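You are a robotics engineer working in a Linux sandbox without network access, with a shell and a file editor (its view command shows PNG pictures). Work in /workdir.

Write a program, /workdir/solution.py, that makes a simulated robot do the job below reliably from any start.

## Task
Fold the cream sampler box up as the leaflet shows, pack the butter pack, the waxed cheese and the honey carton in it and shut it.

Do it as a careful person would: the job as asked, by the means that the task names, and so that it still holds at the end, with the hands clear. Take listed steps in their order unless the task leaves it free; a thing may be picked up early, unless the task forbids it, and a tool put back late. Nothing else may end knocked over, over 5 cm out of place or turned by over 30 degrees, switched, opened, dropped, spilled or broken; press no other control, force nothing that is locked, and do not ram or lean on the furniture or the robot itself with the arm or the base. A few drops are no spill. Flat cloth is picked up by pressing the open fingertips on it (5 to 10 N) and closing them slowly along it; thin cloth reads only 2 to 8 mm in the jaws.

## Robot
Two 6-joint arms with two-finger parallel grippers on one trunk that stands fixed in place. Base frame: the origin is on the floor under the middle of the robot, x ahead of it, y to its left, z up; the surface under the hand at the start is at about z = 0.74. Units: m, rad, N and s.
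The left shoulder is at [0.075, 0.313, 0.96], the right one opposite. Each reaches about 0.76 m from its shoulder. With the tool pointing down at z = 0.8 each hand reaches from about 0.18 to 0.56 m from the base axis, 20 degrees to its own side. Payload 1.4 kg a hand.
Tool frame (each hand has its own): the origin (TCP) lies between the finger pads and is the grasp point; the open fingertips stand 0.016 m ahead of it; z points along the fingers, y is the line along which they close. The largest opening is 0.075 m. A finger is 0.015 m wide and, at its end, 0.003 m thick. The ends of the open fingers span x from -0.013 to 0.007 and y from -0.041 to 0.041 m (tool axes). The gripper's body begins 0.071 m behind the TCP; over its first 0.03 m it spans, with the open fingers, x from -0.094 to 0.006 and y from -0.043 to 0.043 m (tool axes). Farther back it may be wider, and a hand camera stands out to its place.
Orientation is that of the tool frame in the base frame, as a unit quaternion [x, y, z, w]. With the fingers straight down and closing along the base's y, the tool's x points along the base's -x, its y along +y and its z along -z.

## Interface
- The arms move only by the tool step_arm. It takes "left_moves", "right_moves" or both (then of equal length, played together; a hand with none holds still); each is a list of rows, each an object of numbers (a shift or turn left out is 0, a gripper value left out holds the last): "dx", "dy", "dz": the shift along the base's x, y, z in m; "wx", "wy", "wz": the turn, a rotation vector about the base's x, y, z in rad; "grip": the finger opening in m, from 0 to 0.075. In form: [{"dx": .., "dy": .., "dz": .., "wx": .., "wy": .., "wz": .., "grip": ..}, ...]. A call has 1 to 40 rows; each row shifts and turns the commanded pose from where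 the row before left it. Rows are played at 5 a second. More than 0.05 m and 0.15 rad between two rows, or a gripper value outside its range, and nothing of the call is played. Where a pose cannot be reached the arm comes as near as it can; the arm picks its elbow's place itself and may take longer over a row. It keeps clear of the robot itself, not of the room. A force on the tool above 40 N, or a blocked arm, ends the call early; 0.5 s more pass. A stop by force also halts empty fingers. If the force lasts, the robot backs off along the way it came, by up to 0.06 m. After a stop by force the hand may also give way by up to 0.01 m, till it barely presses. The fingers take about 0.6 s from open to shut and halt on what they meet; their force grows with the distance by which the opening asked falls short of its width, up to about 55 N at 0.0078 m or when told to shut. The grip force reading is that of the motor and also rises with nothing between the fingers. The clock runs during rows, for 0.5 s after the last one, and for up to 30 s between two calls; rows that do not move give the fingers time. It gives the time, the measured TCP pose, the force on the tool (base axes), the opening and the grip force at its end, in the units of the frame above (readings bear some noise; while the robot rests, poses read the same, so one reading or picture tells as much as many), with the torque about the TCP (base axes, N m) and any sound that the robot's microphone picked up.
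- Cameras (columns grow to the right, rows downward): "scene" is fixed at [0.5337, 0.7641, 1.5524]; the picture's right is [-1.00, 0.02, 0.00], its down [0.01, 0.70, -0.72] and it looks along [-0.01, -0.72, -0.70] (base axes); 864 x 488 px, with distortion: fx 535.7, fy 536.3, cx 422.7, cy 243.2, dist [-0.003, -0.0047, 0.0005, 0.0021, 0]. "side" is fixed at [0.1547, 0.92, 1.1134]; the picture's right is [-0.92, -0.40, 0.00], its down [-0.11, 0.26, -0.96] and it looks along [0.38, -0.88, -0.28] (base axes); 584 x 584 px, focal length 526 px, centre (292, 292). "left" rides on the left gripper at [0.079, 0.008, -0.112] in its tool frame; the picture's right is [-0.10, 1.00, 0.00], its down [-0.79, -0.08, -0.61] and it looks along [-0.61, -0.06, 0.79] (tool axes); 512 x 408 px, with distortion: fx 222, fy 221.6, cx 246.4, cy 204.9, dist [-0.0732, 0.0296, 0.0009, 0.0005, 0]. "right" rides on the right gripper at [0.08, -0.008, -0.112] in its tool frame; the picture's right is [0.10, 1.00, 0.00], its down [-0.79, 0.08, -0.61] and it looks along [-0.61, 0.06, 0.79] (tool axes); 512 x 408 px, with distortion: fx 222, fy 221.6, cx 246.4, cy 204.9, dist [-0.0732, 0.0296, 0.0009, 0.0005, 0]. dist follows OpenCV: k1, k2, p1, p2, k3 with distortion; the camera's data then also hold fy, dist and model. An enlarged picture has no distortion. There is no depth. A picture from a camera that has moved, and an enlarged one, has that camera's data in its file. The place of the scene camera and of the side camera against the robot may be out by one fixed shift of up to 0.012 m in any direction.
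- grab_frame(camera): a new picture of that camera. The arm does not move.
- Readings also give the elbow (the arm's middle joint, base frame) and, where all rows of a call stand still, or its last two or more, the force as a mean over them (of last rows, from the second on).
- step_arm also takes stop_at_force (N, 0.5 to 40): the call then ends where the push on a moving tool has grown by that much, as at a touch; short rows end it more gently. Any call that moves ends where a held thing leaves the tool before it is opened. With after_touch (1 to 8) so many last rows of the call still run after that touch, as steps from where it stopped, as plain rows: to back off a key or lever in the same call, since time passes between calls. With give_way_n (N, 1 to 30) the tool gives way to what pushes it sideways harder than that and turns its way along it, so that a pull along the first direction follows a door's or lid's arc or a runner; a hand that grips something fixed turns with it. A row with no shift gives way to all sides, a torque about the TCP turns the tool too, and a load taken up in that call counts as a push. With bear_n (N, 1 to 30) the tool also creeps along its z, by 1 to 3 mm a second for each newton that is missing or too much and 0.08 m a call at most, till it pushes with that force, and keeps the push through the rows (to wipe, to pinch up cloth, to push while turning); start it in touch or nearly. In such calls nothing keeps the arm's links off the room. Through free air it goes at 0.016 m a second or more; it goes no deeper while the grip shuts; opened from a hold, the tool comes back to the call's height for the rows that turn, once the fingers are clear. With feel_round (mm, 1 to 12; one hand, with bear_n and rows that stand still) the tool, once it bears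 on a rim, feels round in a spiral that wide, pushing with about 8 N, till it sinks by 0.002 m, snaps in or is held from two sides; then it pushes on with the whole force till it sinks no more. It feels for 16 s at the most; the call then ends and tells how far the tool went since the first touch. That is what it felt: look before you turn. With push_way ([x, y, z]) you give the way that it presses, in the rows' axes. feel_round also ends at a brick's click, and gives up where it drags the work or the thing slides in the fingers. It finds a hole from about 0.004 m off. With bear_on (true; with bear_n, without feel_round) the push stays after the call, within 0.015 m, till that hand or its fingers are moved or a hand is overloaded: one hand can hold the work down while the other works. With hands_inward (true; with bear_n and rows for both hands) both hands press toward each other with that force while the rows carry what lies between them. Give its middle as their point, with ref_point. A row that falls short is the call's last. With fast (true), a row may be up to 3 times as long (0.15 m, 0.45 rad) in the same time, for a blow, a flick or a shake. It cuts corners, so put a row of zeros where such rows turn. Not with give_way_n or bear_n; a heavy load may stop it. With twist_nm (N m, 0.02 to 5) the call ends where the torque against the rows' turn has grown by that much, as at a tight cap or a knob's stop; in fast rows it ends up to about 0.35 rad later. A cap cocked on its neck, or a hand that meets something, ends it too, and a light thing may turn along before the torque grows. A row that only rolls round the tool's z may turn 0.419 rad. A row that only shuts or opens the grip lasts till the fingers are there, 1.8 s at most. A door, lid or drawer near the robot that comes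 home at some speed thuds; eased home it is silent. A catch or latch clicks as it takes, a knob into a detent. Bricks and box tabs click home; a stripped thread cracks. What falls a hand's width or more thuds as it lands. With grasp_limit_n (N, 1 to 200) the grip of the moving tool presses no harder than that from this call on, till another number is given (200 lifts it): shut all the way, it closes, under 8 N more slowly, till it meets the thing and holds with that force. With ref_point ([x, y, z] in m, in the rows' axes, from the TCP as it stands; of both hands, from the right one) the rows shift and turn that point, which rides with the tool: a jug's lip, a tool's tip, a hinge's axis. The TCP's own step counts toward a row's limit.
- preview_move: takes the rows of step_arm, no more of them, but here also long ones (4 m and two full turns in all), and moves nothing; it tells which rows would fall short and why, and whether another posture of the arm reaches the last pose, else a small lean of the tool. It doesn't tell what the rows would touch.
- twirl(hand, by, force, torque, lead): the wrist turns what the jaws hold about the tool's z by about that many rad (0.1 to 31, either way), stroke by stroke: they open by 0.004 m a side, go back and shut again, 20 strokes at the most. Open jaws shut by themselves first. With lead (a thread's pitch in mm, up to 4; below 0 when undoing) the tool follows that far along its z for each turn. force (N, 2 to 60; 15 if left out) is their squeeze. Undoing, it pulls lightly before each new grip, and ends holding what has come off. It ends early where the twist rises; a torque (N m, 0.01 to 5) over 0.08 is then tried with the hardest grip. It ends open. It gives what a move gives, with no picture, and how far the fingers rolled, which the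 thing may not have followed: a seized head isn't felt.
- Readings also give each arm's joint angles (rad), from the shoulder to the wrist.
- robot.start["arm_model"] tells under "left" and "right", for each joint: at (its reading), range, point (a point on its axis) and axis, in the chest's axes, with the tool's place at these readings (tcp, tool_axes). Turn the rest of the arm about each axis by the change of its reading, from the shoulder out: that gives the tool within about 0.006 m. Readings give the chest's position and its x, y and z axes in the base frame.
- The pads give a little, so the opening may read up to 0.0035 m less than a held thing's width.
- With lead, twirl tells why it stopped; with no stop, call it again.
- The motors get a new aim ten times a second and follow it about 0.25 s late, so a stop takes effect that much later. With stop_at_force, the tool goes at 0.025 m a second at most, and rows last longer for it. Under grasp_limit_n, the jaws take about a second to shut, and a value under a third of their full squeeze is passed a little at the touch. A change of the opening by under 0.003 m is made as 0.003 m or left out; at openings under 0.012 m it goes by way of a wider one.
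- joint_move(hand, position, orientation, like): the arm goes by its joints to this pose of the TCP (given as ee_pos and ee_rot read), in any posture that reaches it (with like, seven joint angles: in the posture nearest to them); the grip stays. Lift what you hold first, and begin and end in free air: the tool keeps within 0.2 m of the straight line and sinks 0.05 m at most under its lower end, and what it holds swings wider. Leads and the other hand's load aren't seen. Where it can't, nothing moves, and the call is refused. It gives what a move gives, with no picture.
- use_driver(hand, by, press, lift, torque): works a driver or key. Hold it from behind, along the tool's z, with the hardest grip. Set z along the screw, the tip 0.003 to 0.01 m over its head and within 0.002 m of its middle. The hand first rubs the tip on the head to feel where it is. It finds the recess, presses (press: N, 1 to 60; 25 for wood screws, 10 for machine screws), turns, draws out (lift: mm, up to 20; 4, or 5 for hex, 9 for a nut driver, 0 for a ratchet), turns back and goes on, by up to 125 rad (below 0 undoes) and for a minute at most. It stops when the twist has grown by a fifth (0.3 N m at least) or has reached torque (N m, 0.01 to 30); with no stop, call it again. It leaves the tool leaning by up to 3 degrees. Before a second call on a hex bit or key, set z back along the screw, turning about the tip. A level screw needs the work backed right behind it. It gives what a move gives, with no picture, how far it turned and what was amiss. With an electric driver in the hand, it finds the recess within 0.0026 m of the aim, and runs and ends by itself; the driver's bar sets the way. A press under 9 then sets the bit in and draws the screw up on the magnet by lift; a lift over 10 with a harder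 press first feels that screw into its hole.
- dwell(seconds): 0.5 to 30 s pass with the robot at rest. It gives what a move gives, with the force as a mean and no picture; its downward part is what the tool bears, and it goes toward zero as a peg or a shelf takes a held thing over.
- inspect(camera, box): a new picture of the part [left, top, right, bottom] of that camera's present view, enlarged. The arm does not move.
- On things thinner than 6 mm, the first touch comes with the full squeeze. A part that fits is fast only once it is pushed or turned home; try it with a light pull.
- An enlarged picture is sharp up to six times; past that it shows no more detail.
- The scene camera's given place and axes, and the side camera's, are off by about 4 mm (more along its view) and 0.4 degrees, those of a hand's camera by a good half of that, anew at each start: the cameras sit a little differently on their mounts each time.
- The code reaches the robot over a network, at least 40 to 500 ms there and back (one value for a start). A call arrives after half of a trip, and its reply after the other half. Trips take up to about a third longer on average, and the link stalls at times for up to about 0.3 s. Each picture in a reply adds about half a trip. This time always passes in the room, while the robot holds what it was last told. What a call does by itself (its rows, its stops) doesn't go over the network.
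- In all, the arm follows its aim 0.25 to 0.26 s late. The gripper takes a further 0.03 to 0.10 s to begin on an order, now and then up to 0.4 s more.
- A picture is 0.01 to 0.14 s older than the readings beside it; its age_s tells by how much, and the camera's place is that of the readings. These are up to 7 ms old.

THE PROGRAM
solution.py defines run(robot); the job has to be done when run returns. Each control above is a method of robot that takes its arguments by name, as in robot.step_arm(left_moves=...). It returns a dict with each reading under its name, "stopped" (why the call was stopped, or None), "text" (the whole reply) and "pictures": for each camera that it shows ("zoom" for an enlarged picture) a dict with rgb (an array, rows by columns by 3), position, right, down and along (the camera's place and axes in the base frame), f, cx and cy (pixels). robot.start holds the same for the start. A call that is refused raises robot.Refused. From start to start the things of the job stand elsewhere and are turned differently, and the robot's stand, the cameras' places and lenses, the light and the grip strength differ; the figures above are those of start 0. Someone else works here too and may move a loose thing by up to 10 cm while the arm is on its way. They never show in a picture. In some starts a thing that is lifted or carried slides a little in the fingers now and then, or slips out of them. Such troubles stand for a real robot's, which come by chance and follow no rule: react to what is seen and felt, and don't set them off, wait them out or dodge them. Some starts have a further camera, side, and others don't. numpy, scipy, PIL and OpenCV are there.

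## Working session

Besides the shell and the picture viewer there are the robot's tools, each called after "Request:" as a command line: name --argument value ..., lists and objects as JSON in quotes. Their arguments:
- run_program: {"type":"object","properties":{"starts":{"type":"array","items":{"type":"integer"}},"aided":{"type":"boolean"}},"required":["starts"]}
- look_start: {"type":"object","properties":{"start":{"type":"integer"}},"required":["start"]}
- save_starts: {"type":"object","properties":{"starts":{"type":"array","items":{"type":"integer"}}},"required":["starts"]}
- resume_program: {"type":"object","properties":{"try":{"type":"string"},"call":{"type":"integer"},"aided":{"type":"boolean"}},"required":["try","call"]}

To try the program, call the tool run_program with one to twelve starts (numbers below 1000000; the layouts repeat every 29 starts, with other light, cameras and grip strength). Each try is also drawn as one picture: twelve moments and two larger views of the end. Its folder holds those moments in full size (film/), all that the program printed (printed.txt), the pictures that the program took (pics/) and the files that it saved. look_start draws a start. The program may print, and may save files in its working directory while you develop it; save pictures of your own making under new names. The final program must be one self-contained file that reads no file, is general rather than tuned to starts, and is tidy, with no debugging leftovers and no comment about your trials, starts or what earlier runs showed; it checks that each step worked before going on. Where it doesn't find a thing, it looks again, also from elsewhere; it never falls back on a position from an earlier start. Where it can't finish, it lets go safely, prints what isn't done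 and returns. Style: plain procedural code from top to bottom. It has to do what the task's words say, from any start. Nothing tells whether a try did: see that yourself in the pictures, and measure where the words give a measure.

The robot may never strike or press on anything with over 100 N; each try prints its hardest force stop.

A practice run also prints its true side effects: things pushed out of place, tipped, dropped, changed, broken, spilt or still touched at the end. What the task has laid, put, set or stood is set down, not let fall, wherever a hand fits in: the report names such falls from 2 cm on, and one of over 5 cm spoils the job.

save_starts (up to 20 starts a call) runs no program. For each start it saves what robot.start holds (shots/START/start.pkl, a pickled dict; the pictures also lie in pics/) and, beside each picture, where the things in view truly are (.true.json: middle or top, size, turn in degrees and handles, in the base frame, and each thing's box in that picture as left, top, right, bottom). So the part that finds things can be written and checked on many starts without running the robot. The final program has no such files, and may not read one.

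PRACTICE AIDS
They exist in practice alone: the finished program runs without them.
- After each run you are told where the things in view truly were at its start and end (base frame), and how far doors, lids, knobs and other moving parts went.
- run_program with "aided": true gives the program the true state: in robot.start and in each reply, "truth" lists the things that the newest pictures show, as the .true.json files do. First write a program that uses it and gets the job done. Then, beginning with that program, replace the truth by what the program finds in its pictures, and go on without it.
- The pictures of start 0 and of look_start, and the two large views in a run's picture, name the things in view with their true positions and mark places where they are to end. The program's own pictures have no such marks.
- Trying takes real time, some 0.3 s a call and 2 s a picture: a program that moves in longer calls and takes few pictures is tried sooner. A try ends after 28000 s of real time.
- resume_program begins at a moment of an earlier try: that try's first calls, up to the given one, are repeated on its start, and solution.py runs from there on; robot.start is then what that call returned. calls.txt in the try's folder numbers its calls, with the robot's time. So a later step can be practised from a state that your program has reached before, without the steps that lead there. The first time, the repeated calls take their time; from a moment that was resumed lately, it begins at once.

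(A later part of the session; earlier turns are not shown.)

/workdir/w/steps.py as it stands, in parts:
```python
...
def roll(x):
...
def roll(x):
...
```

Request:
run_program --starts '[0,1,3,8,13]' --aided true

```text
start 0: the program ran to its end; ended at 85 s after 64 calls; force stops 0; side effects: none; picture: runs/067_start0/film.png
truly, at the start (base frame, m): cream sampler box middle [0.39, 0.058, 0.741], turned -91.0 degrees; butter pack middle [0.53, 0.231, 0.756], turned 123.0 degrees; cream sampler box inside top [0.392, 0.058, 0.743], turned -91.0 degrees; waxed cheese middle [0.478, 0.353, 0.756], turned -108.0 degrees; honey carton middle [0.494, -0.32, 0.756], turned 81.0 degrees; cream sampler box right front ear middle [0.295, -0.067, 0.741], turned to -0.0 degrees (shut 90.0, open 0.0); cream sampler box right side middle [0.387, -0.069, 0.741], turned to 0.0 degrees (shut 90.0, open 0.0); cream sampler box front wall middle [0.298, 0.06, 0.741], turned to -0.0 degrees (shut 90.0, open 0.0); cream sampler box wall top middle [0.269, 0.061, 0.741], turned to -0.0 degrees (shut 90.0, open 0.0); cream sampler box right back ear middle [0.479, -0.07, 0.741], turned to 0.0 degrees (shut 90.0, open 0.0); cream sampler box inner wall middle [0.241, 0.061, 0.741], turned to -0.0 degrees (shut 90.0, open 0.0); cream sampler box back wall middle [0.482, 0.056, 0.741], turned to -0.0 degrees (shut 90.0, open 0.0); cream sampler box right lid wing middle [0.57, -0.061, 0.741], turned to 0.0 degrees (shut 90.0, open 0.0); cream sampler box left front ear middle [0.3, 0.187, 0.741], turned to -0.0 degrees (shut 90.0, open 0.0); cream sampler box left side middle [0.393, 0.185, 0.741], turned to 0.0 degrees (shut 90.0, open 0.0); cream sampler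 box lid middle [0.569, 0.055, 0.741], turned to -0.0 degrees (shut 90.0, open 0.0)
truly, at the end (base frame, m): cream sampler box middle [0.39, 0.058, 0.741], turned -91.0 degrees; butter pack middle [0.53, 0.231, 0.756], turned 123.0 degrees; cream sampler box inside top [0.392, 0.058, 0.743], turned -91.0 degrees; waxed cheese middle [0.478, 0.353, 0.756], turned -108.0 degrees; honey carton middle [0.494, -0.32, 0.756], turned 81.0 degrees; cream sampler box left front ear middle [0.3, 0.187, 0.741], turned to -0.0 degrees (shut 90.0, open 0.0); cream sampler box left side middle [0.393, 0.185, 0.741], turned to 0.0 degrees (shut 90.0, open 0.0); cream sampler box left back ear middle [0.484, 0.183, 0.741], turned to 0.0 degrees (shut 90.0, open 0.0)
truly, parts that move: cream sampler box right front ear turns from 90 (shut) to 0 (open) degrees: -0 at the start, -0 to -0 on the way, -0 at the end; cream sampler box right side turns from 90 (shut) to 0 (open) degrees: 0 at the start, 0 to 0 on the way, 0 at the end; cream sampler box front wall turns from 90 (shut) to 0 (open) degrees: -0 at the start, -0 to -0 on the way, -0 at the end; cream sampler box wall top turns from 90 (shut) to 0 (open) degrees: -0 at the start, -0 to -0 on the way, -0 at the end; cream sampler box right back ear turns from 90 (shut) to 0 (open) degrees: 0 at the start, 0 to 0 on the way, 0 at the end; cream sampler box inner wall turns from 90 (shut) to 0 (open) degrees: -0 at the start, -0 to -0 on the way, -0 at the end; cream sampler box back wall turns from 90 (shut) to 0 (open) degrees: -0 at the start, -0 to -0 on the way, -0 at the end; cream sampler box right lid wing turns from 90 (shut) to 0 (open) degrees: 0 at the start, 0 to 0 on the way, 0 at the end

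start 1: the program ran to its end; ended at 104 s after 64 calls; force stops 0; side effects: none; picture: runs/067_start1/film.png
truly, at the start (base frame, m): cream sampler box middle [0.407, 0.057, 0.741], turned 109.0 degrees; butter pack middle [0.435, 0.307, 0.756], turned -62.0 degrees; cream sampler box inside top [0.406, 0.056, 0.743], turned 109.0 degrees; waxed cheese middle [0.262, 0.276, 0.756], turned 175.0 degrees; honey carton middle [0.245, -0.26, 0.756], turned -163.0 degrees; cream sampler box lid middle [0.238, -0.002, 0.741], turned to -0.0 degrees (shut 90.0, open 0.0); cream sampler box back wall middle [0.32, 0.026, 0.741], turned to -0.0 degrees (shut 90.0, open 0.0); cream sampler box left lid wing middle [0.274, -0.113, 0.741], turned to 0.0 degrees (shut 90.0, open 0.0); cream sampler box right side middle [0.365, 0.177, 0.741], turned to 0.0 degrees (shut 90.0, open 0.0); cream sampler box left back ear middle [0.363, -0.093, 0.741], turned to 0.0 degrees (shut 90.0, open 0.0); cream sampler box right back ear middle [0.279, 0.146, 0.741], turned to 0.0 degrees (shut 90.0, open 0.0); cream sampler box lid flap middle [0.16, -0.03, 0.741], turned to 0.0 degrees (shut 90.0, open 0.0); cream sampler box right lid wing middle [0.197, 0.106, 0.741], turned to 0.0 degrees (shut 90.0, open 0.0); cream sampler box right front ear middle [0.452, 0.207, 0.741], turned to -0.0 degrees (shut 90.0, open 0.0); cream sampler box left side middle [0.449, -0.063, 0.741], turned to 0.0 degrees (shut 90.0, open 0.0); cream sampler box front wall middle [0.494, 0.087, 0.741], turned to -0.0 degrees (shut 90.0, open 0.0)
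truly, at the end (base frame, m): cream sampler box middle [0.407, 0.057, 0.741], turned 109.0 degrees; butter pack middle [0.435, 0.307, 0.756], turned -62.0 degrees; cream sampler box inside top [0.406, 0.056, 0.743], turned 109.0 degrees; waxed cheese middle [0.262, 0.276, 0.756], turned 175.0 degrees; honey carton middle [0.245, -0.26, 0.756], turned -163.0 degrees; cream sampler box right side middle [0.365, 0.177, 0.741], turned to 0.0 degrees (shut 90.0, open 0.0); cream sampler box right back ear middle [0.279, 0.146, 0.741], turned to 0.0 degrees (shut 90.0, open 0.0); cream sampler box right front ear middle [0.452, 0.207, 0.741], turned to -0.0 degrees (shut 90.0, open 0.0); cream sampler box left lid wing middle [0.274, -0.113, 0.741], turned to 0.0 degrees (shut 90.0, open 0.0)
truly, parts that move: cream sampler box lid turns from 90 (shut) to 0 (open) degrees: -0 at the start, -0 to -0 on the way, -0 at the end; cream sampler box back wall turns from 90 (shut) to 0 (open) degrees: -0 at the start, -0 to -0 on the way, -0 at the end; cream sampler box left lid wing turns from 90 (shut) to 0 (open) degrees: 0 at the start, 0 to 0 on the way, 0 at the end; cream sampler box right side turns from 90 (shut) to 0 (open) degrees: 0 at the start, 0 to 0 on the way, 0 at the end; cream sampler box left back ear turns from 90 (shut) to 0 (open) degrees: 0 at the start, 0 to 0 on the way, 0 at the end; cream sampler box right back ear turns from 90 (shut) to 0 (open) degrees: 0 at the start, 0 to 0 on the way, 0 at the end; cream sampler box lid flap turns from 90 (shut) to 0 (open) degrees: 0 at the start, 0 to 0 on the way, 0 at the end; cream sampler box right lid wing turns from 90 (shut) to 0 (open) degrees: 0 at the start, 0 to 0 on the way, 0 at the end

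start 3: the program ran to its end; ended at 105 s after 64 calls; force stops 0; side effects: none; picture: runs/067_start3/film.png
truly, at the start (base frame, m): cream sampler box middle [0.43, 0.021, 0.741], turned -103.0 degrees; butter pack middle [0.471, 0.286, 0.756], turned 50.0 degrees; cream sampler box inside top [0.432, 0.02, 0.743], turned -103.0 degrees; waxed cheese middle [0.361, 0.31, 0.756], turned -93.0 degrees; honey carton middle [0.292, -0.176, 0.756], turned 109.0 degrees; cream sampler box right front ear middle [0.311, -0.082, 0.741], turned to -0.0 degrees (shut 90.0, open 0.0); cream sampler box left front ear middle [0.369, 0.165, 0.741], turned to -0.0 degrees (shut 90.0, open 0.0); cream sampler box inner wall middle [0.284, 0.055, 0.741], turned to -0.0 degrees (shut 90.0, open 0.0); cream sampler box wall top middle [0.312, 0.048, 0.741], turned to -0.0 degrees (shut 90.0, open 0.0); cream sampler box front wall middle [0.34, 0.042, 0.741], turned to -0.0 degrees (shut 90.0, open 0.0); cream sampler box right side middle [0.401, -0.103, 0.741], turned to 0.0 degrees (shut 90.0, open 0.0); cream sampler box left side middle [0.459, 0.145, 0.741], turned to 0.0 degrees (shut 90.0, open 0.0); cream sampler box right back ear middle [0.491, -0.124, 0.741], turned to 0.0 degrees (shut 90.0, open 0.0); cream sampler box left back ear middle [0.548, 0.124, 0.741], turned to 0.0 degrees (shut 90.0, open 0.0); cream sampler box back wall middle [0.52, 0.0, 0.741], turned to -0.0 degrees (shut 90.0, open 0.0); cream sampler box right lid wing middle [0.581, -0.134, 0.741], turned to 0.0 degrees (shut 90.0, open 0.0)
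truly, at the end (base frame, m): cream sampler box middle [0.43, 0.021, 0.741], turned -103.0 degrees; butter pack middle [0.471, 0.286, 0.756], turned 50.0 degrees; cream sampler box inside top [0.432, 0.02, 0.743], turned -103.0 degrees; waxed cheese middle [0.361, 0.31, 0.756], turned -93.0 degrees; honey carton middle [0.292, -0.175, 0.756], turned 109.0 degrees; cream sampler box left front ear middle [0.369, 0.165, 0.741], turned to -0.0 degrees (shut 90.0, open 0.0)
truly, parts that move: cream sampler box right front ear turns from 90 (shut) to 0 (open) degrees: -0 at the start, -0 to -0 on the way, -0 at the end; cream sampler box left front ear turns from 90 (shut) to 0 (open) degrees: -0 at the start, -0 to -0 on the way, -0 at the end; cream sampler box inner wall turns from 90 (shut) to 0 (open) degrees: -0 at the start, -0 to -0 on the way, -0 at the end; cream sampler box wall top turns from 90 (shut) to 0 (open) degrees: -0 at the start, -0 to -0 on the way, -0 at the end; cream sampler box front wall turns from 90 (shut) to 0 (open) degrees: -0 at the start, -0 to -0 on the way, -0 at the end; cream sampler box right side turns from 90 (shut) to 0 (open) degrees: 0 at the start, 0 to 0 on the way, 0 at the end; cream sampler box left side turns from 90 (shut) to 0 (open) degrees: 0 at the start, 0 to 0 on the way, 0 at the end; cream sampler box right back ear turns from 90 (shut) to 0 (open) degrees: 0 at the start, 0 to 0 on the way, 0 at the end

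start 8: the program ran to its end; ended at 90 s after 64 calls; force stops 0; side effects: none; picture: runs/067_start8/film.png
truly, at the start (base frame, m): cream sampler box middle [0.524, -0.144, 0.741], turned 155.0 degrees; butter pack middle [0.513, 0.126, 0.756], turned -111.0 degrees; cream sampler box inside top [0.524, -0.146, 0.743], turned 155.0 degrees; waxed cheese middle [0.416, 0.193, 0.756], turned 99.0 degrees; honey carton middle [0.545, -0.493, 0.756], turned -52.0 degrees; cream sampler box right lid wing middle [0.342, -0.26, 0.741], turned to 0.0 degrees (shut 90.0, open 0.0); cream sampler box right back ear middle [0.37, -0.173, 0.741], turned to 0.0 degrees (shut 90.0, open 0.0); cream sampler box lid middle [0.448, -0.306, 0.741], turned to -0.0 degrees (shut 90.0, open 0.0); cream sampler box lid flap middle [0.414, -0.381, 0.741], turned to 0.0 degrees (shut 90.0, open 0.0); cream sampler box back wall middle [0.485, -0.228, 0.741], turned to -0.0 degrees (shut 90.0, open 0.0); cream sampler box right front ear middle [0.448, -0.006, 0.741], turned to -0.0 degrees (shut 90.0, open 0.0); cream sampler box right side middle [0.409, -0.09, 0.741], turned to 0.0 degrees (shut 90.0, open 0.0); cream sampler box left lid wing middle [0.552, -0.358, 0.741], turned to 0.0 degrees (shut 90.0, open 0.0); cream sampler box left back ear middle [0.601, -0.281, 0.741], turned to 0.0 degrees (shut 90.0, open 0.0); cream sampler box front wall middle [0.563, -0.06, 0.741], turned to -0.0 degrees (shut 90.0, open 0.0); cream sampler box left side middle [0.64, -0.198, 0.741], turned to 0.0 degrees (shut 90.0, open 0.0)
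truly, at the end (base frame, m): cream sampler box middle [0.524, -0.144, 0.741], turned 155.0 degrees; butter pack middle [0.513, 0.126, 0.756], turned -111.0 degrees; cream sampler box inside top [0.524, -0.146, 0.743], turned 155.0 degrees; waxed cheese middle [0.416, 0.193, 0.756], turned 99.0 degrees; honey carton middle [0.545, -0.493, 0.756], turned -52.0 degrees; cream sampler box lid flap middle [0.414, -0.381, 0.741], turned to 0.0 degrees (shut 90.0, open 0.0); cream sampler box right lid wing middle [0.342, -0.26, 0.741], turned to 0.0 degrees (shut 90.0, open 0.0); cream sampler box lid middle [0.448, -0.306, 0.741], turned to -0.0 degrees (shut 90.0, open 0.0); cream sampler box left lid wing middle [0.552, -0.358, 0.741], turned to 0.0 degrees (shut 90.0, open 0.0); cream sampler box right back ear middle [0.37, -0.173, 0.741], turned to 0.0 degrees (shut 90.0, open 0.0); cream sampler box back wall middle [0.485, -0.228, 0.741], turned to -0.0 degrees (shut 90.0, open 0.0)
truly, parts that move: cream sampler box right lid wing turns from 90 (shut) to 0 (open) degrees: 0 at the start, 0 to 0 on the way, 0 at the end; cream sampler box right back ear turns from 90 (shut) to 0 (open) degrees: 0 at the start, 0 to 0 on the way, 0 at the end; cream sampler box lid turns from 90 (shut) to 0 (open) degrees: -0 at the start, -0 to -0 on the way, -0 at the end; cream sampler box lid flap turns from 90 (shut) to 0 (open) degrees: 0 at the start, 0 to 0 on the way, 0 at the end; cream sampler box back wall turns from 90 (shut) to 0 (open) degrees: -0 at the start, -0 to -0 on the way, -0 at the end; cream sampler box right front ear turns from 90 (shut) to 0 (open) degrees: -0 at the start, -0 to -0 on the way, -0 at the end; cream sampler box right side turns from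 90 (shut) to 0 (open) degrees: 0 at the start, 0 to 0 on the way, 0 at the end; cream sampler box left lid wing turns from 90 (shut) to 0 (open) degrees: 0 at the start, 0 to 0 on the way, 0 at the end

start 13: the program ran to its end; ended at 86 s after 64 calls; force stops 0; side effects: none; picture: runs/067_start13/film.png
truly, at the start (base frame, m): cream sampler box middle [0.301, -0.158, 0.741], turned -94.0 degrees; butter pack middle [0.534, 0.074, 0.756], turned -47.0 degrees; cream sampler box inside top [0.303, -0.158, 0.743], turned -94.0 degrees; waxed cheese middle [0.312, 0.082, 0.756], turned -156.0 degrees; honey carton middle [0.526, -0.356, 0.756], turned 168.0 degrees; cream sampler box left side middle [0.309, -0.031, 0.741], turned to 0.0 degrees (shut 90.0, open 0.0); cream sampler box left front ear middle [0.217, -0.025, 0.741], turned to -0.0 degrees (shut 90.0, open 0.0); cream sampler box right side middle [0.293, -0.285, 0.741], turned to 0.0 degrees (shut 90.0, open 0.0); cream sampler box right back ear middle [0.385, -0.291, 0.741], turned to 0.0 degrees (shut 90.0, open 0.0); cream sampler box back wall middle [0.393, -0.164, 0.741], turned to -0.0 degrees (shut 90.0, open 0.0); cream sampler box right front ear middle [0.201, -0.279, 0.741], turned to -0.0 degrees (shut 90.0, open 0.0); cream sampler box left back ear middle [0.401, -0.037, 0.741], turned to 0.0 degrees (shut 90.0, open 0.0); cream sampler box front wall middle [0.209, -0.152, 0.741], turned to -0.0 degrees (shut 90.0, open 0.0); cream sampler box wall top middle [0.18, -0.15, 0.741], turned to -0.0 degrees (shut 90.0, open 0.0); cream sampler box right lid wing middle [0.476, -0.285, 0.741], turned to 0.0 degrees (shut 90.0, open 0.0); cream sampler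 box lid middle [0.48, -0.17, 0.741], turned to -0.0 degrees (shut 90.0, open 0.0)
truly, at the end (base frame, m): cream sampler box middle [0.301, -0.158, 0.741], turned -94.0 degrees; butter pack middle [0.534, 0.074, 0.756], turned -47.0 degrees; cream sampler box inside top [0.303, -0.158, 0.743], turned -94.0 degrees; waxed cheese middle [0.312, 0.082, 0.756], turned -156.0 degrees; honey carton middle [0.526, -0.356, 0.756], turned 168.0 degrees; cream sampler box right side middle [0.293, -0.285, 0.741], turned to 0.0 degrees (shut 90.0, open 0.0); cream sampler box right front ear middle [0.201, -0.279, 0.741], turned to -0.0 degrees (shut 90.0, open 0.0); cream sampler box right back ear middle [0.385, -0.291, 0.741], turned to 0.0 degrees (shut 90.0, open 0.0); cream sampler box right lid wing middle [0.476, -0.285, 0.741], turned to 0.0 degrees (shut 90.0, open 0.0); cream sampler box front wall middle [0.209, -0.152, 0.741], turned to -0.0 degrees (shut 90.0, open 0.0); cream sampler box wall top middle [0.18, -0.15, 0.741], turned to -0.0 degrees (shut 90.0, open 0.0); cream sampler box inner wall middle [0.152, -0.149, 0.741], turned to -0.0 degrees (shut 90.0, open 0.0); cream sampler box back wall middle [0.393, -0.164, 0.741], turned to -0.0 degrees (shut 90.0, open 0.0)
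truly, parts that move: cream sampler box left side turns from 90 (shut) to 0 (open) degrees: 0 at the start, 0 to 0 on the way, 0 at the end; cream sampler box left front ear turns from 90 (shut) to 0 (open) degrees: -0 at the start, -0 to -0 on the way, -0 at the end; cream sampler box right side turns from 90 (shut) to 0 (open) degrees: 0 at the start, 0 to 0 on the way, 0 at the end; cream sampler box right back ear turns from 90 (shut) to 0 (open) degrees: 0 at the start, 0 to 0 on the way, 0 at the end; cream sampler box back wall turns from 90 (shut) to 0 (open) degrees: -0 at the start, -0 to -0 on the way, -0 at the end; cream sampler box right front ear turns from 90 (shut) to 0 (open) degrees: -0 at the start, -0 to -0 on the way, -0 at the end; cream sampler box left back ear turns from 90 (shut) to 0 (open) degrees: 0 at the start, 0 to 0 on the way, 0 at the end; cream sampler box front wall turns from 90 (shut) to 0 (open) degrees: -0 at the start, -0 to -0 on the way, -0 at the end
```

```bash
cd /workdir
python - <<'E'
import pickle,cv2,numpy as np
d=pickle.load(open('runs/067_start3/data.pkl','rb'))['D']
ims=[cv2.resize(p['rgb'][...,::-1],(400,319),interpolation=cv2.INTER_AREA) for c,p,*_ in d[1:17]]
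cv2.imwrite('w/a.png',np.vstack([np.hstack(ims[i:i+4]) for i in range(0,16,4)]))
print(len(d)); print(d[1][3][:2])
for s in (0,1,3,8,13):
    a=pickle.load(open(f'runs/067_start{s}/data.pkl','rb')); m=a['arm']['left']; print(s,a['chest'],np.round(m['point'],3).tolist() if s<2 else '',m['at'],m['tcp'])
E
cat runs/067_start3/log.txt
```

```text
31
[{'name': 'cream sampler box', 'centre': [0.43, 0.021, 0.741], 'size': [0.203, 0.133, 0.003], 'yaw': -103.0, 'tilt': 0, 'foot_top_z': [0.74, 0.743]}, {'name': 'butter pack', 'centre': [0.471, 0.286, 0.756], 'size': [0.08, 0.046, 0.032], 'yaw': 50.0, 'tilt': 0, 'foot_top_z': [0.74, 0.772]}]
0 [-0.0001, 0.0001, 0.9601] [[0.06, 0.3, -0.041], [0.075, 0.313, 0.0], [0.075, 0.313, 0.0], [0.088, 0.325, 0.263], [0.277, 0.49, 0.292], [0.307, 0.517, 0.218], [0.277, 0.491, 0.182]] [-0.72082, 0.06667, 0.0, 1.63276, 1.43082, 1.58214, -0.7203] [0.2334, 0.4934, 0.0512]
1 [-0.0001, -0.0001, 0.96] [[0.06, 0.3, -0.041], [0.08, 0.296, 0.0], [0.08, 0.296, 0.0], [0.106, 0.292, 0.263], [0.353, 0.247, 0.232], [0.391, 0.24, 0.158], [0.352, 0.246, 0.123]] [0.18029, 0.10228, 0.0, 1.82841, 1.21388, 1.56382, 0.18082] [0.3077, 0.2456, -0.0076]
3 [-0.0, -0.0002, 0.96]  [0.23457, 0.17628, 0.0, 1.75039, 1.21405, 1.56835, 0.23544] [0.3243, 0.2259, -0.0095]
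8 [-0.0, -0.0002, 0.96]  [0.80896, 0.37577, 0.0, 1.48318, 1.27741, 1.57464, 0.80529] [0.2719, 0.0328, -0.0071]
13 [-0.0001, -0.0, 0.96]  [0.77999, 0.31713, 0.0, 1.44234, 1.3748, 1.5694, 0.77877] [0.2689, 0.0495, 0.0233]
```

View /workdir/w/a.png

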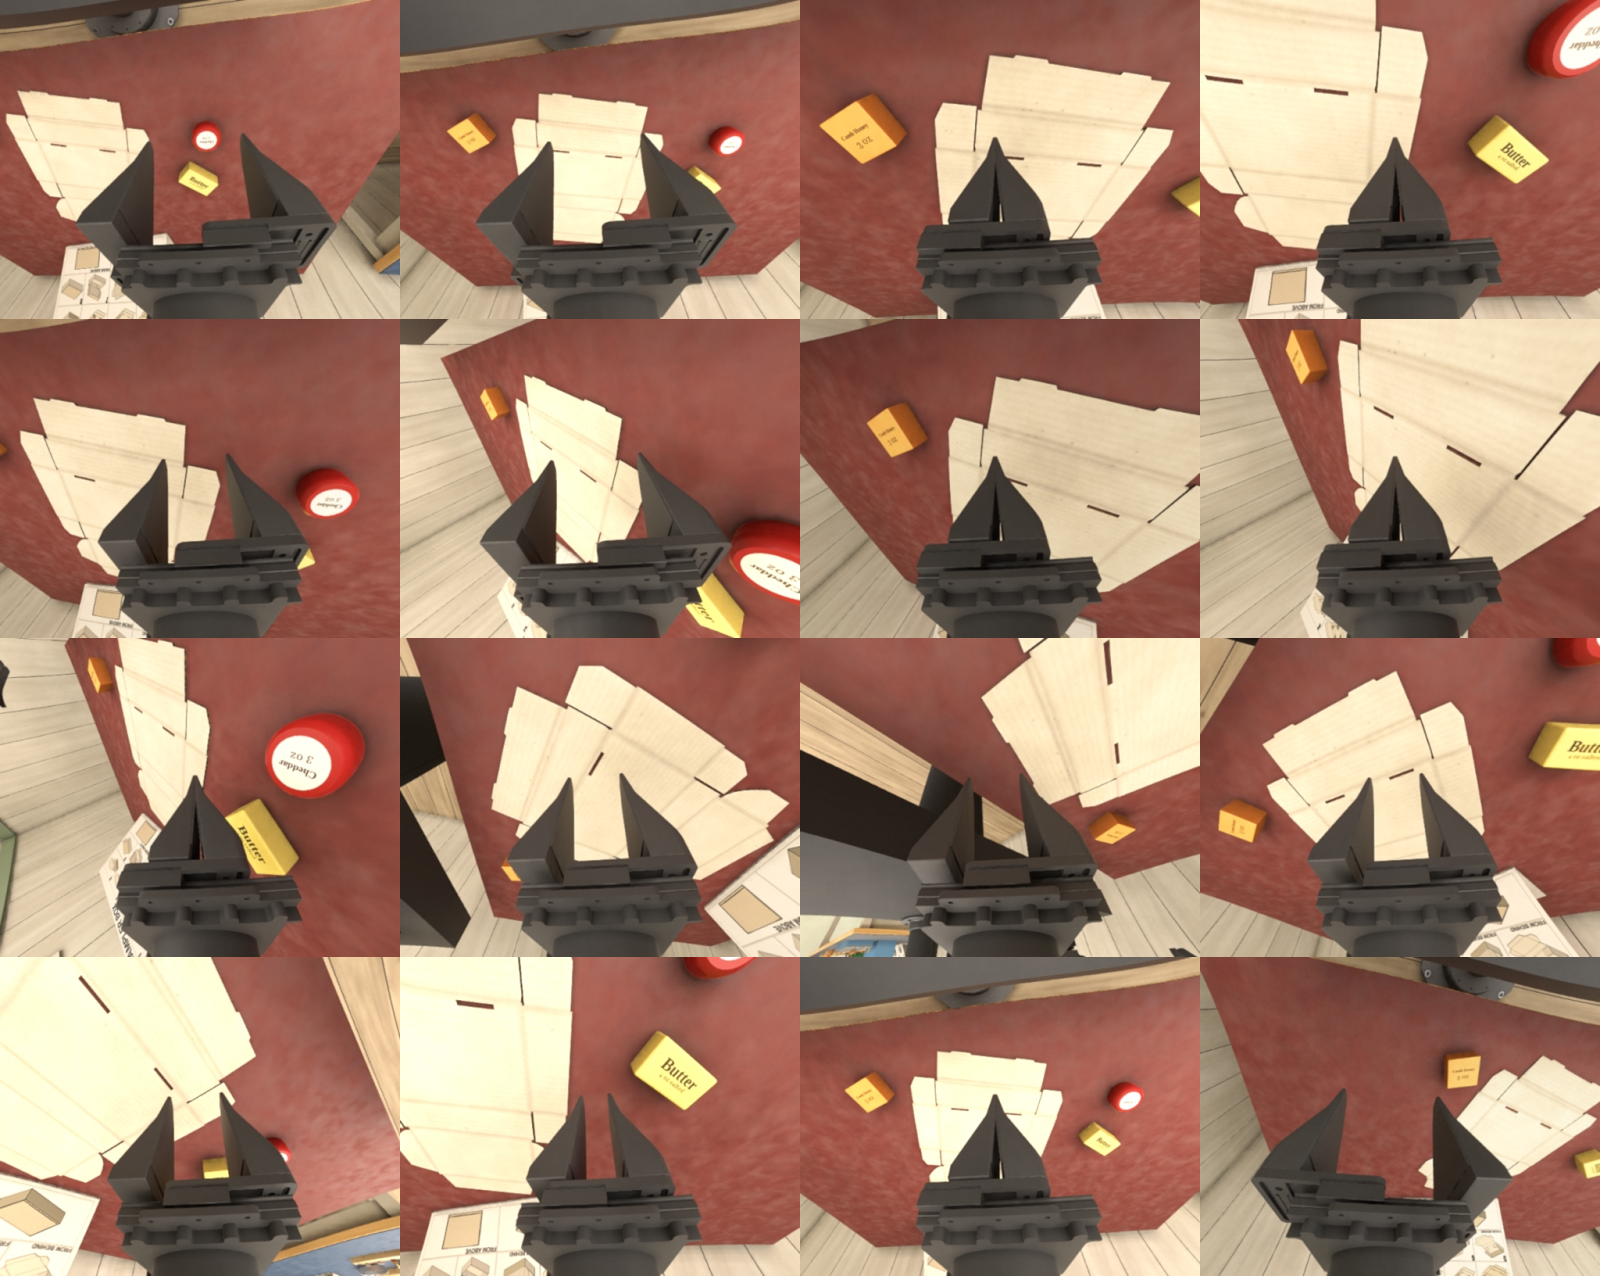

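```bash
mkdir -p /workdir/v; cd /workdir; cat > v/vis0.py <<'E'
import numpy as np, cv2
from scipy.spatial.transform import Rotation as Rot
Z=np.array([0,0,1.]); TABLE=.74
def turn(v): return Rot.from_rotvec(v).as_matrix()
def band(u0,v0,u1,v1): return [(u0,-v0),(u1,-v1),(u1,v1),(u0,v0)]
def mirror(poly,su,sv): return [(su*u,sv*v) for u,v in poly]
EAR=[(63,104),(121,104),(121,140),(102,150.5),(63,150.5)]
WING=[(124,97.3),(126,105),(132,114),(141,122),(155,131.5),(170,139.5),(215,139.5),(231,97.3)]
TAB=[(-171.3,39),(-174.5,40),(-174.5,71),(-171.3,72)]
# name: parent, a point of the crease, the way from the crease into the panel, outlines
PANELS={'floor':(None,(0,0),(1,0),[band(-66.5,101.5,66.5,101.5)]),
 'front':('floor',(-66.5,0),(-1,0),[band(-66.5,101.5,-117.5,101.5)]),
 'top':('front',(-117.5,0),(-1,0),[band(-117.5,98.5,-124.3,98.5)]),
 'inner':('top',(-124.3,0),(-1,0),[band(-124.3,98.5,-171.3,95.5),TAB,mirror(TAB,1,-1)]),
 'back':('floor',(66.5,0),(1,0),[band(66.5,101,117.8,101)]),
 'lid':('back',(117.8,0),(1,0),[band(117.8,97.3,240,97.3)]),
 'flap':('lid',(240,0),(1,0),[band(240,92,281.5,80)])}
for n,s in (('left',1),('right',-1)):
    PANELS[n+' side']=('floor',(0,s*101.5),(0,s),[mirror([(-63,101.5),(63,101.5),(63,152.5),(-63,152.5)],1,s)])
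    PANELS[n+' front ear']=(n+' side',(-63,0),(-1,0),[mirror(EAR,-1,s)])
    PANELS[n+' back ear']=(n+' side',(63,0),(1,0),[mirror(EAR,1,s)])
    PANELS[n+' wing']=('lid',(0,s*97.3),(0,s),[mirror(WING,1,s)])
NAMES=list(PANELS); CREASES=NAMES[1:]
def outline_samples(step=4):
    pts=[];out=[];own=[];piece=[];edge=[];k=0;ne=0
    for i,n in enumerate(NAMES):
        for poly in PANELS[n][3]:
            poly=np.array(poly,float); mid=poly.mean(0)
            for a,b in zip(poly,np.roll(poly,-1,0)):
                L=np.linalg.norm(b-a); m=np.array([b[1]-a[1],a[0]-b[0]])/L; m*=np.sign(m@(a-mid)); c=max(int(L/step),1)
                for t in (np.arange(c)+.5)/c: pts.append([*(a+(b-a)*t),1.5]); out.append([*m,0]); own.append(i); piece.append(k); edge.append(ne)
                ne+=1
            k+=1
    return np.array(pts)/1000,np.array(out),np.array(own),np.array(piece),np.array(edge)
SP,SM,OWN,PIECE,EDGE=outline_samples()
def panel_frames(pose,angles):
    Rs={'floor':turn(Z*pose[2])}; ts={'floor':np.array([pose[0],pose[1],TABLE])}; hinges={}
    for n,a in zip(CREASES,angles):
        par,p,e,_=PANELS[n]; p=np.array([*p,1.5])/1000; ax=np.cross([*e,0],Z); r=turn(ax*a)
        Rs[n]=Rs[par]@r; ts[n]=ts[par]+Rs[par]@(p-r@p); hinges[n]=(Rs[par]@p+ts[par],Rs[par]@ax)
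    return np.array([Rs[n] for n in NAMES]),np.array([ts[n] for n in NAMES]),hinges
def prepare(pic):
    K=np.array([[pic['f'],0,pic['cx']],[0,pic.get('fy',pic['f']),pic['cy']],[0,0,1]]); h,w=pic['rgb'].shape[:2]
    K2=K.copy(); K2[1,1]=K[0,0]
    mx,my=cv2.initUndistortRectifyMap(K,np.array(pic.get('dist',np.zeros(5)),float),None,K2,(w,h),cv2.CV_32F)
    im=cv2.remap(pic['rgb'],mx,my,cv2.INTER_LINEAR).astype(np.float32)
    r,g,b=cv2.split(cv2.GaussianBlur(im,(0,0),.8)+1)
    table=(g/r<.68)&(g/r>.3)&(b/g>.7)&(r>35)
    card=(g/r>.76)&(b/g>.6)&(g>95)
    return dict(im=im,g=cv2.GaussianBlur(im[...,1],(0,0),.6),table=table.astype(np.float32),card=card.astype(np.float32),f=pic['f'],c=np.array([pic['cx'],pic['cy']]),p=np.array(pic['position'],float),
        R=Rot.from_matrix(np.c_[pic['right'],pic['down'],pic['along']]).as_matrix())
def project(v,p,R,X):
    Y=(X-p)@R; return v['f']*Y[:,:2]/np.maximum(Y[:,2:],.01)+v['c'],Y
def sample(img,xy): return cv2.remap(img,xy[...,0].astype(np.float32),xy[...,1].astype(np.float32),cv2.INTER_LINEAR)
def silhouette(v,p,R,Rs,ts):
    X=np.einsum('nij,nj->ni',Rs[OWN],SP)+ts[OWN]; M=np.einsum('nij,nj->ni',Rs[OWN],SM); N=Rs[OWN][:,:,2]
    d=p-X; cut=np.sum(M*d,1)>0; N=N*np.sign(np.sum(N*d,1))[:,None]
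    mask=np.zeros(v['g'].shape,np.uint8); A,Ya=project(v,p,R,X+N*.0015); B,_=project(v,p,R,X-N*.0015)
    for k in range(PIECE[-1]+1):
        i=(PIECE==k)&(Ya[:,2]>.03)
        if i.sum()>2: cv2.fillConvexPoly(mask,cv2.convexHull(np.int32(np.r_[A[i],B[i]]*8)),1,shift=3)
    X=X+N*np.where(cut,-.0015,.0015)[:,None]; xy,Y=project(v,p,R,X)
    t=project(v,p,R,X+np.cross(M,N)*.001)[0]-xy; L=np.linalg.norm(t,axis=1); n=np.c_[t[:,1],-t[:,0]]/(L[:,None]+1e-9)
    n*=np.sign(np.sum(n*(project(v,p,R,X+(M+N*np.where(cut,-1,1)[:,None])*.001)[0]-xy),1))[:,None]
    h,w=mask.shape
    ok=(Y[:,2]>.04)&(xy[:,0]>3)&(xy[:,0]<w-4)&(xy[:,1]>3)&(xy[:,1]<h-4)&(sample(mask,(xy+n[None]*np.array([2.5,4])[:,None,None])).max(0)==0)
    i=np.flatnonzero(ok); return i,X[i],xy[i],n[i],Y[i],cut[i],mask,np.minimum(L[i],1)
def find_edges(v,xy,n,reach):
    k=np.arange(-reach-3,reach+4); P=xy[:,None]+n[:,None]*k[:,None]
    g=sample(v['g'],P); grad=(g[:,:-2]-g[:,2:])[:,1:-1]; mid=grad[:,1:-1]
    good=(sample(v['table'],P)[:,6:]>.5)&(sample(v['card'],P)[:,:-6]>.5)&(mid>=grad[:,:-2])&(mid>=grad[:,2:])&(mid>12)
    j=np.argmin(np.where(good,abs(k[3:-3]),1e3),1); r=np.arange(len(j)); a,b,c=grad[r,j],grad[r,j+1],grad[r,j+2]
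    return k[3:-3][j]+.5*(a-c)/np.minimum(a-2*b+c,-1e-3),good[r,j]
def rows(v,R,X,n,Y):
    """d(pixel offset along n)/d(world point)"""
    return (np.c_[n,-np.sum(n*Y[:,:2],1)/Y[:,2]]*v['f']/Y[:,2:])@R.T
def fitcam(v,pose,angles,tcp):
    Rs,ts,_=panel_frames(pose,angles); p,R=v['p'].copy(),v['R'].copy(); x=np.zeros(6); W=np.diag([1/.012]*3+[1/.06]*3)**2
    for reach in (40,40,30,30,20,20,12,12,8,6,4,3,3,3):
        r=turn(x[3:]); p=tcp+x[:3]+r@(v['p']-tcp); R=r@v['R']
        i,X,xy,n,Y,cut,mask,L=silhouette(v,p,R,Rs,ts)
        if len(i)<10: return None
        d,ok=find_edges(v,xy,n,reach); G=rows(v,R,X,n,Y); J=-np.c_[G,np.cross(X-tcp-x[:3],G)]
        s=max(reach/3,1); w=ok*L/(1+(d/s)**2)/s**2/3
        Hs=J.T@(J*w[:,None])+W; x=x+np.linalg.solve(Hs,J.T@(w*d)-W@x)
    return dict(x=x,C=np.linalg.inv(Hs),i=i[ok],d=d[ok],cut=cut[ok],xy=xy,ok=ok,scale=(G*np.einsum('nij,nj->ni',Rs[OWN[i]],SM[i])).sum(1)[ok],J=J[ok],w=w[ok])
E
cat > v/an1.py <<'E'
import sys,pickle; sys.path.insert(0,'/workdir/v')
from vis0 import *
np.set_printoptions(precision=1,suppress=True,linewidth=200)
def truepose(T):
    b=[t for t in T if t['name']=='cream sampler box'][0]; return b
out={}; ims=[]
for s in (0,1,3,8,13):
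    D=pickle.load(open(f'/workdir/runs/067_start{s}/data.pkl','rb'))['D']
    T={t['name']:t for d in D for t in d[3]}; b=T['cream sampler box']; c=np.array(b['centre'][:2])
    a=np.array(T['cream sampler box lid flap']['centre'][:2])-T['cream sampler box inner wall']['centre'][:2] if 'cream sampler box inner wall' in T else np.array(T['cream sampler box lid flap']['centre'][:2])-c
    pose=[*c,np.arctan2(a[1],a[0])]; out[s]=dict(pose=pose,L=[])
    for c,pic,r,_,cmd in D[1:]:
        v=prepare(pic); f=fitcam(v,pose,np.zeros(14),np.array(r[c+'_ee_pos']))
        if f is None: continue
        f.update(h=c,q=np.array(r[c+'_joint angles']),p=np.array(r[c+'_ee_pos']),R=Rot.from_quat(r[c+'_ee_rot']).as_matrix(),cmd=cmd,r=r); out[s]['L'].append(f)
        if s in(0,): print(c[0],f['x'][:3]*1000,np.degrees(f['x'][3:]),'sd',np.sqrt(np.diag(f['C']))[:3]*1000,len(f['d']),round(f['ok'].mean(),2),round(np.median(abs(f['d'])),2))
        if s==0:
            im=v['im'][...,::-1].astype(np.uint8).copy()
            for p,o in zip(f['xy'],f['ok']): cv2.circle(im,tuple(np.int32(p+.5)),1,(0,255,0) if o else (255,0,0),-1)
            ims.append(cv2.resize(im,(320,255),interpolation=cv2.INTER_AREA))
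pickle.dump(out,open('/workdir/v/fits.pkl','wb'))
cv2.imwrite('/workdir/w/a.png',np.vstack([np.hstack(ims[i:i+5]) for i in range(0,15,5)]))
E
python v/an1.py
```

```text
l [0.  3.2 1.1] [ 0.9  3.1 -3.6] sd [5.1 1.4 4.9] 158 0.47 0.1
l [ 5.2 10.1  1.6] [ 4.6  1.1 -3.4] sd [4.  5.9 1.5] 121 0.34 0.11
l [ 6.5 15.   1.3] [ 4.3  1.  -3.5] sd [2.6 3.  3.6] 115 0.37 0.1
l [-0.7  6.   4.1] [ 2.9  2.8 -3.6] sd [1.7 1.2 1.9] 118 0.54 0.12
l [ 1.   7.9 -2.3] [ 2.   2.3 -3.8] sd [3.7 2.  7.5] 98 0.28 0.08
l [ 0.8  2.5 -2.9] [ 1.6  1.1 -2.7] sd [3.5 1.4 7. ] 94 0.27 0.08
l [ 4.2 14.9 -3.6] [ 4.   0.5 -3.1] sd [2.7 3.5 2.1] 96 0.37 0.09
l [ 1.1  6.8 -6.4] [ 2.9  0.8 -2.3] sd [2.  1.2 0.6] 105 0.43 0.08
l [ 2.5 -1.3 -2.1] [ 0.4  0.8 -2.8] sd [3.1 4.9 7. ] 168 0.59 0.09
l [6.4 9.9 2.1] [ 2.9  1.7 -3.8] sd [1.3 1.  3.6] 134 0.4 0.13
l [-0.2  5.6 -7.1] [ 2.7 -1.2 -0.5] sd [10.5  7.4  7.9] 39 0.27 0.05
l [ 4.2 10.   2.7] [ 3.   1.8 -4. ] sd [3.2 2.7 2.4] 125 0.38 0.11
l [-1.6  5.6  1.9] [ 3.4  2.8 -3.7] sd [3.1 4.9 4.5] 105 0.51 0.08
l [-1.3  3.   1. ] [ 2.   2.8 -4. ] sd [1.5 0.5 2.4] 132 0.68 0.13
l [ 5.4 12.6  1.5] [ 4.1  1.3 -3.6] sd [4.  4.6 1.5] 134 0.38 0.08
r [2.1 0.3 0.7] [1.5 0.6 0.4] sd [ 8.1  3.2 10.7] 114 0.41 0.1
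r [ 2.9 -2.  -0.7] [-0.1  1.   0.2] sd [4.9 3.4 3.3] 159 0.45 0.08
r [ 5.2 -6.2 -1.6] [-0.3  1.   0.1] sd [1.6 1.5 0.6] 125 0.35 0.08
r [ 2.9 -1.7 -0.7] [0.7 0.8 0.3] sd [2.3 0.8 3.1] 136 0.7 0.13
r [ 1.7 -2.1  1.4] [0.6 0.8 0.6] sd [4.9 3.1 7.9] 109 0.37 0.07
r [ 3.  -2.1  0.9] [1.3 0.  0.3] sd [4.6 3.3 3.9] 164 0.47 0.09
r [ 3.4 -5.4 -0.4] [-0.6  0.8  0.6] sd [2.1 2.5 2.2] 104 0.29 0.07
r [ 1.5 -6.   1.4] [0.5 0.6 0.6] sd [5.2 0.7 3.5] 128 0.47 0.07
r [ 3.9 -3.2  0.8] [ 1.6 -0.5 -0.1] sd [6.5 6.3 4.9] 172 0.6 0.07
r [ 1.8 -3.3 -2.1] [0.3 0.8 0.2] sd [2.5 3.1 6. ] 141 0.39 0.12
r [ 0.7 -6.7 -2.3] [-0.3  0.3 -0.1] sd [ 9.9  2.8 10.5] 56 0.34 0.05
r [ 1.2 -1.9 -0.1] [0.2 0.9 0.3] sd [ 6.3  0.6 10.4] 75 0.21 0.04
r [ 2.2 -1.2  0.8] [0.6 1.1 0.3] sd [4.3 2.2 7.6] 130 0.88 0.1
r [ 2.   0.8 -1.1] [1.  0.7 0.5] sd [1.9 2.  4.1] 152 0.99 0.14
r [ 2.6 -1.3 -1.1] [-0.2  0.9  0.2] sd [6.2 6.9 7.5] 108 0.31 0.07
```

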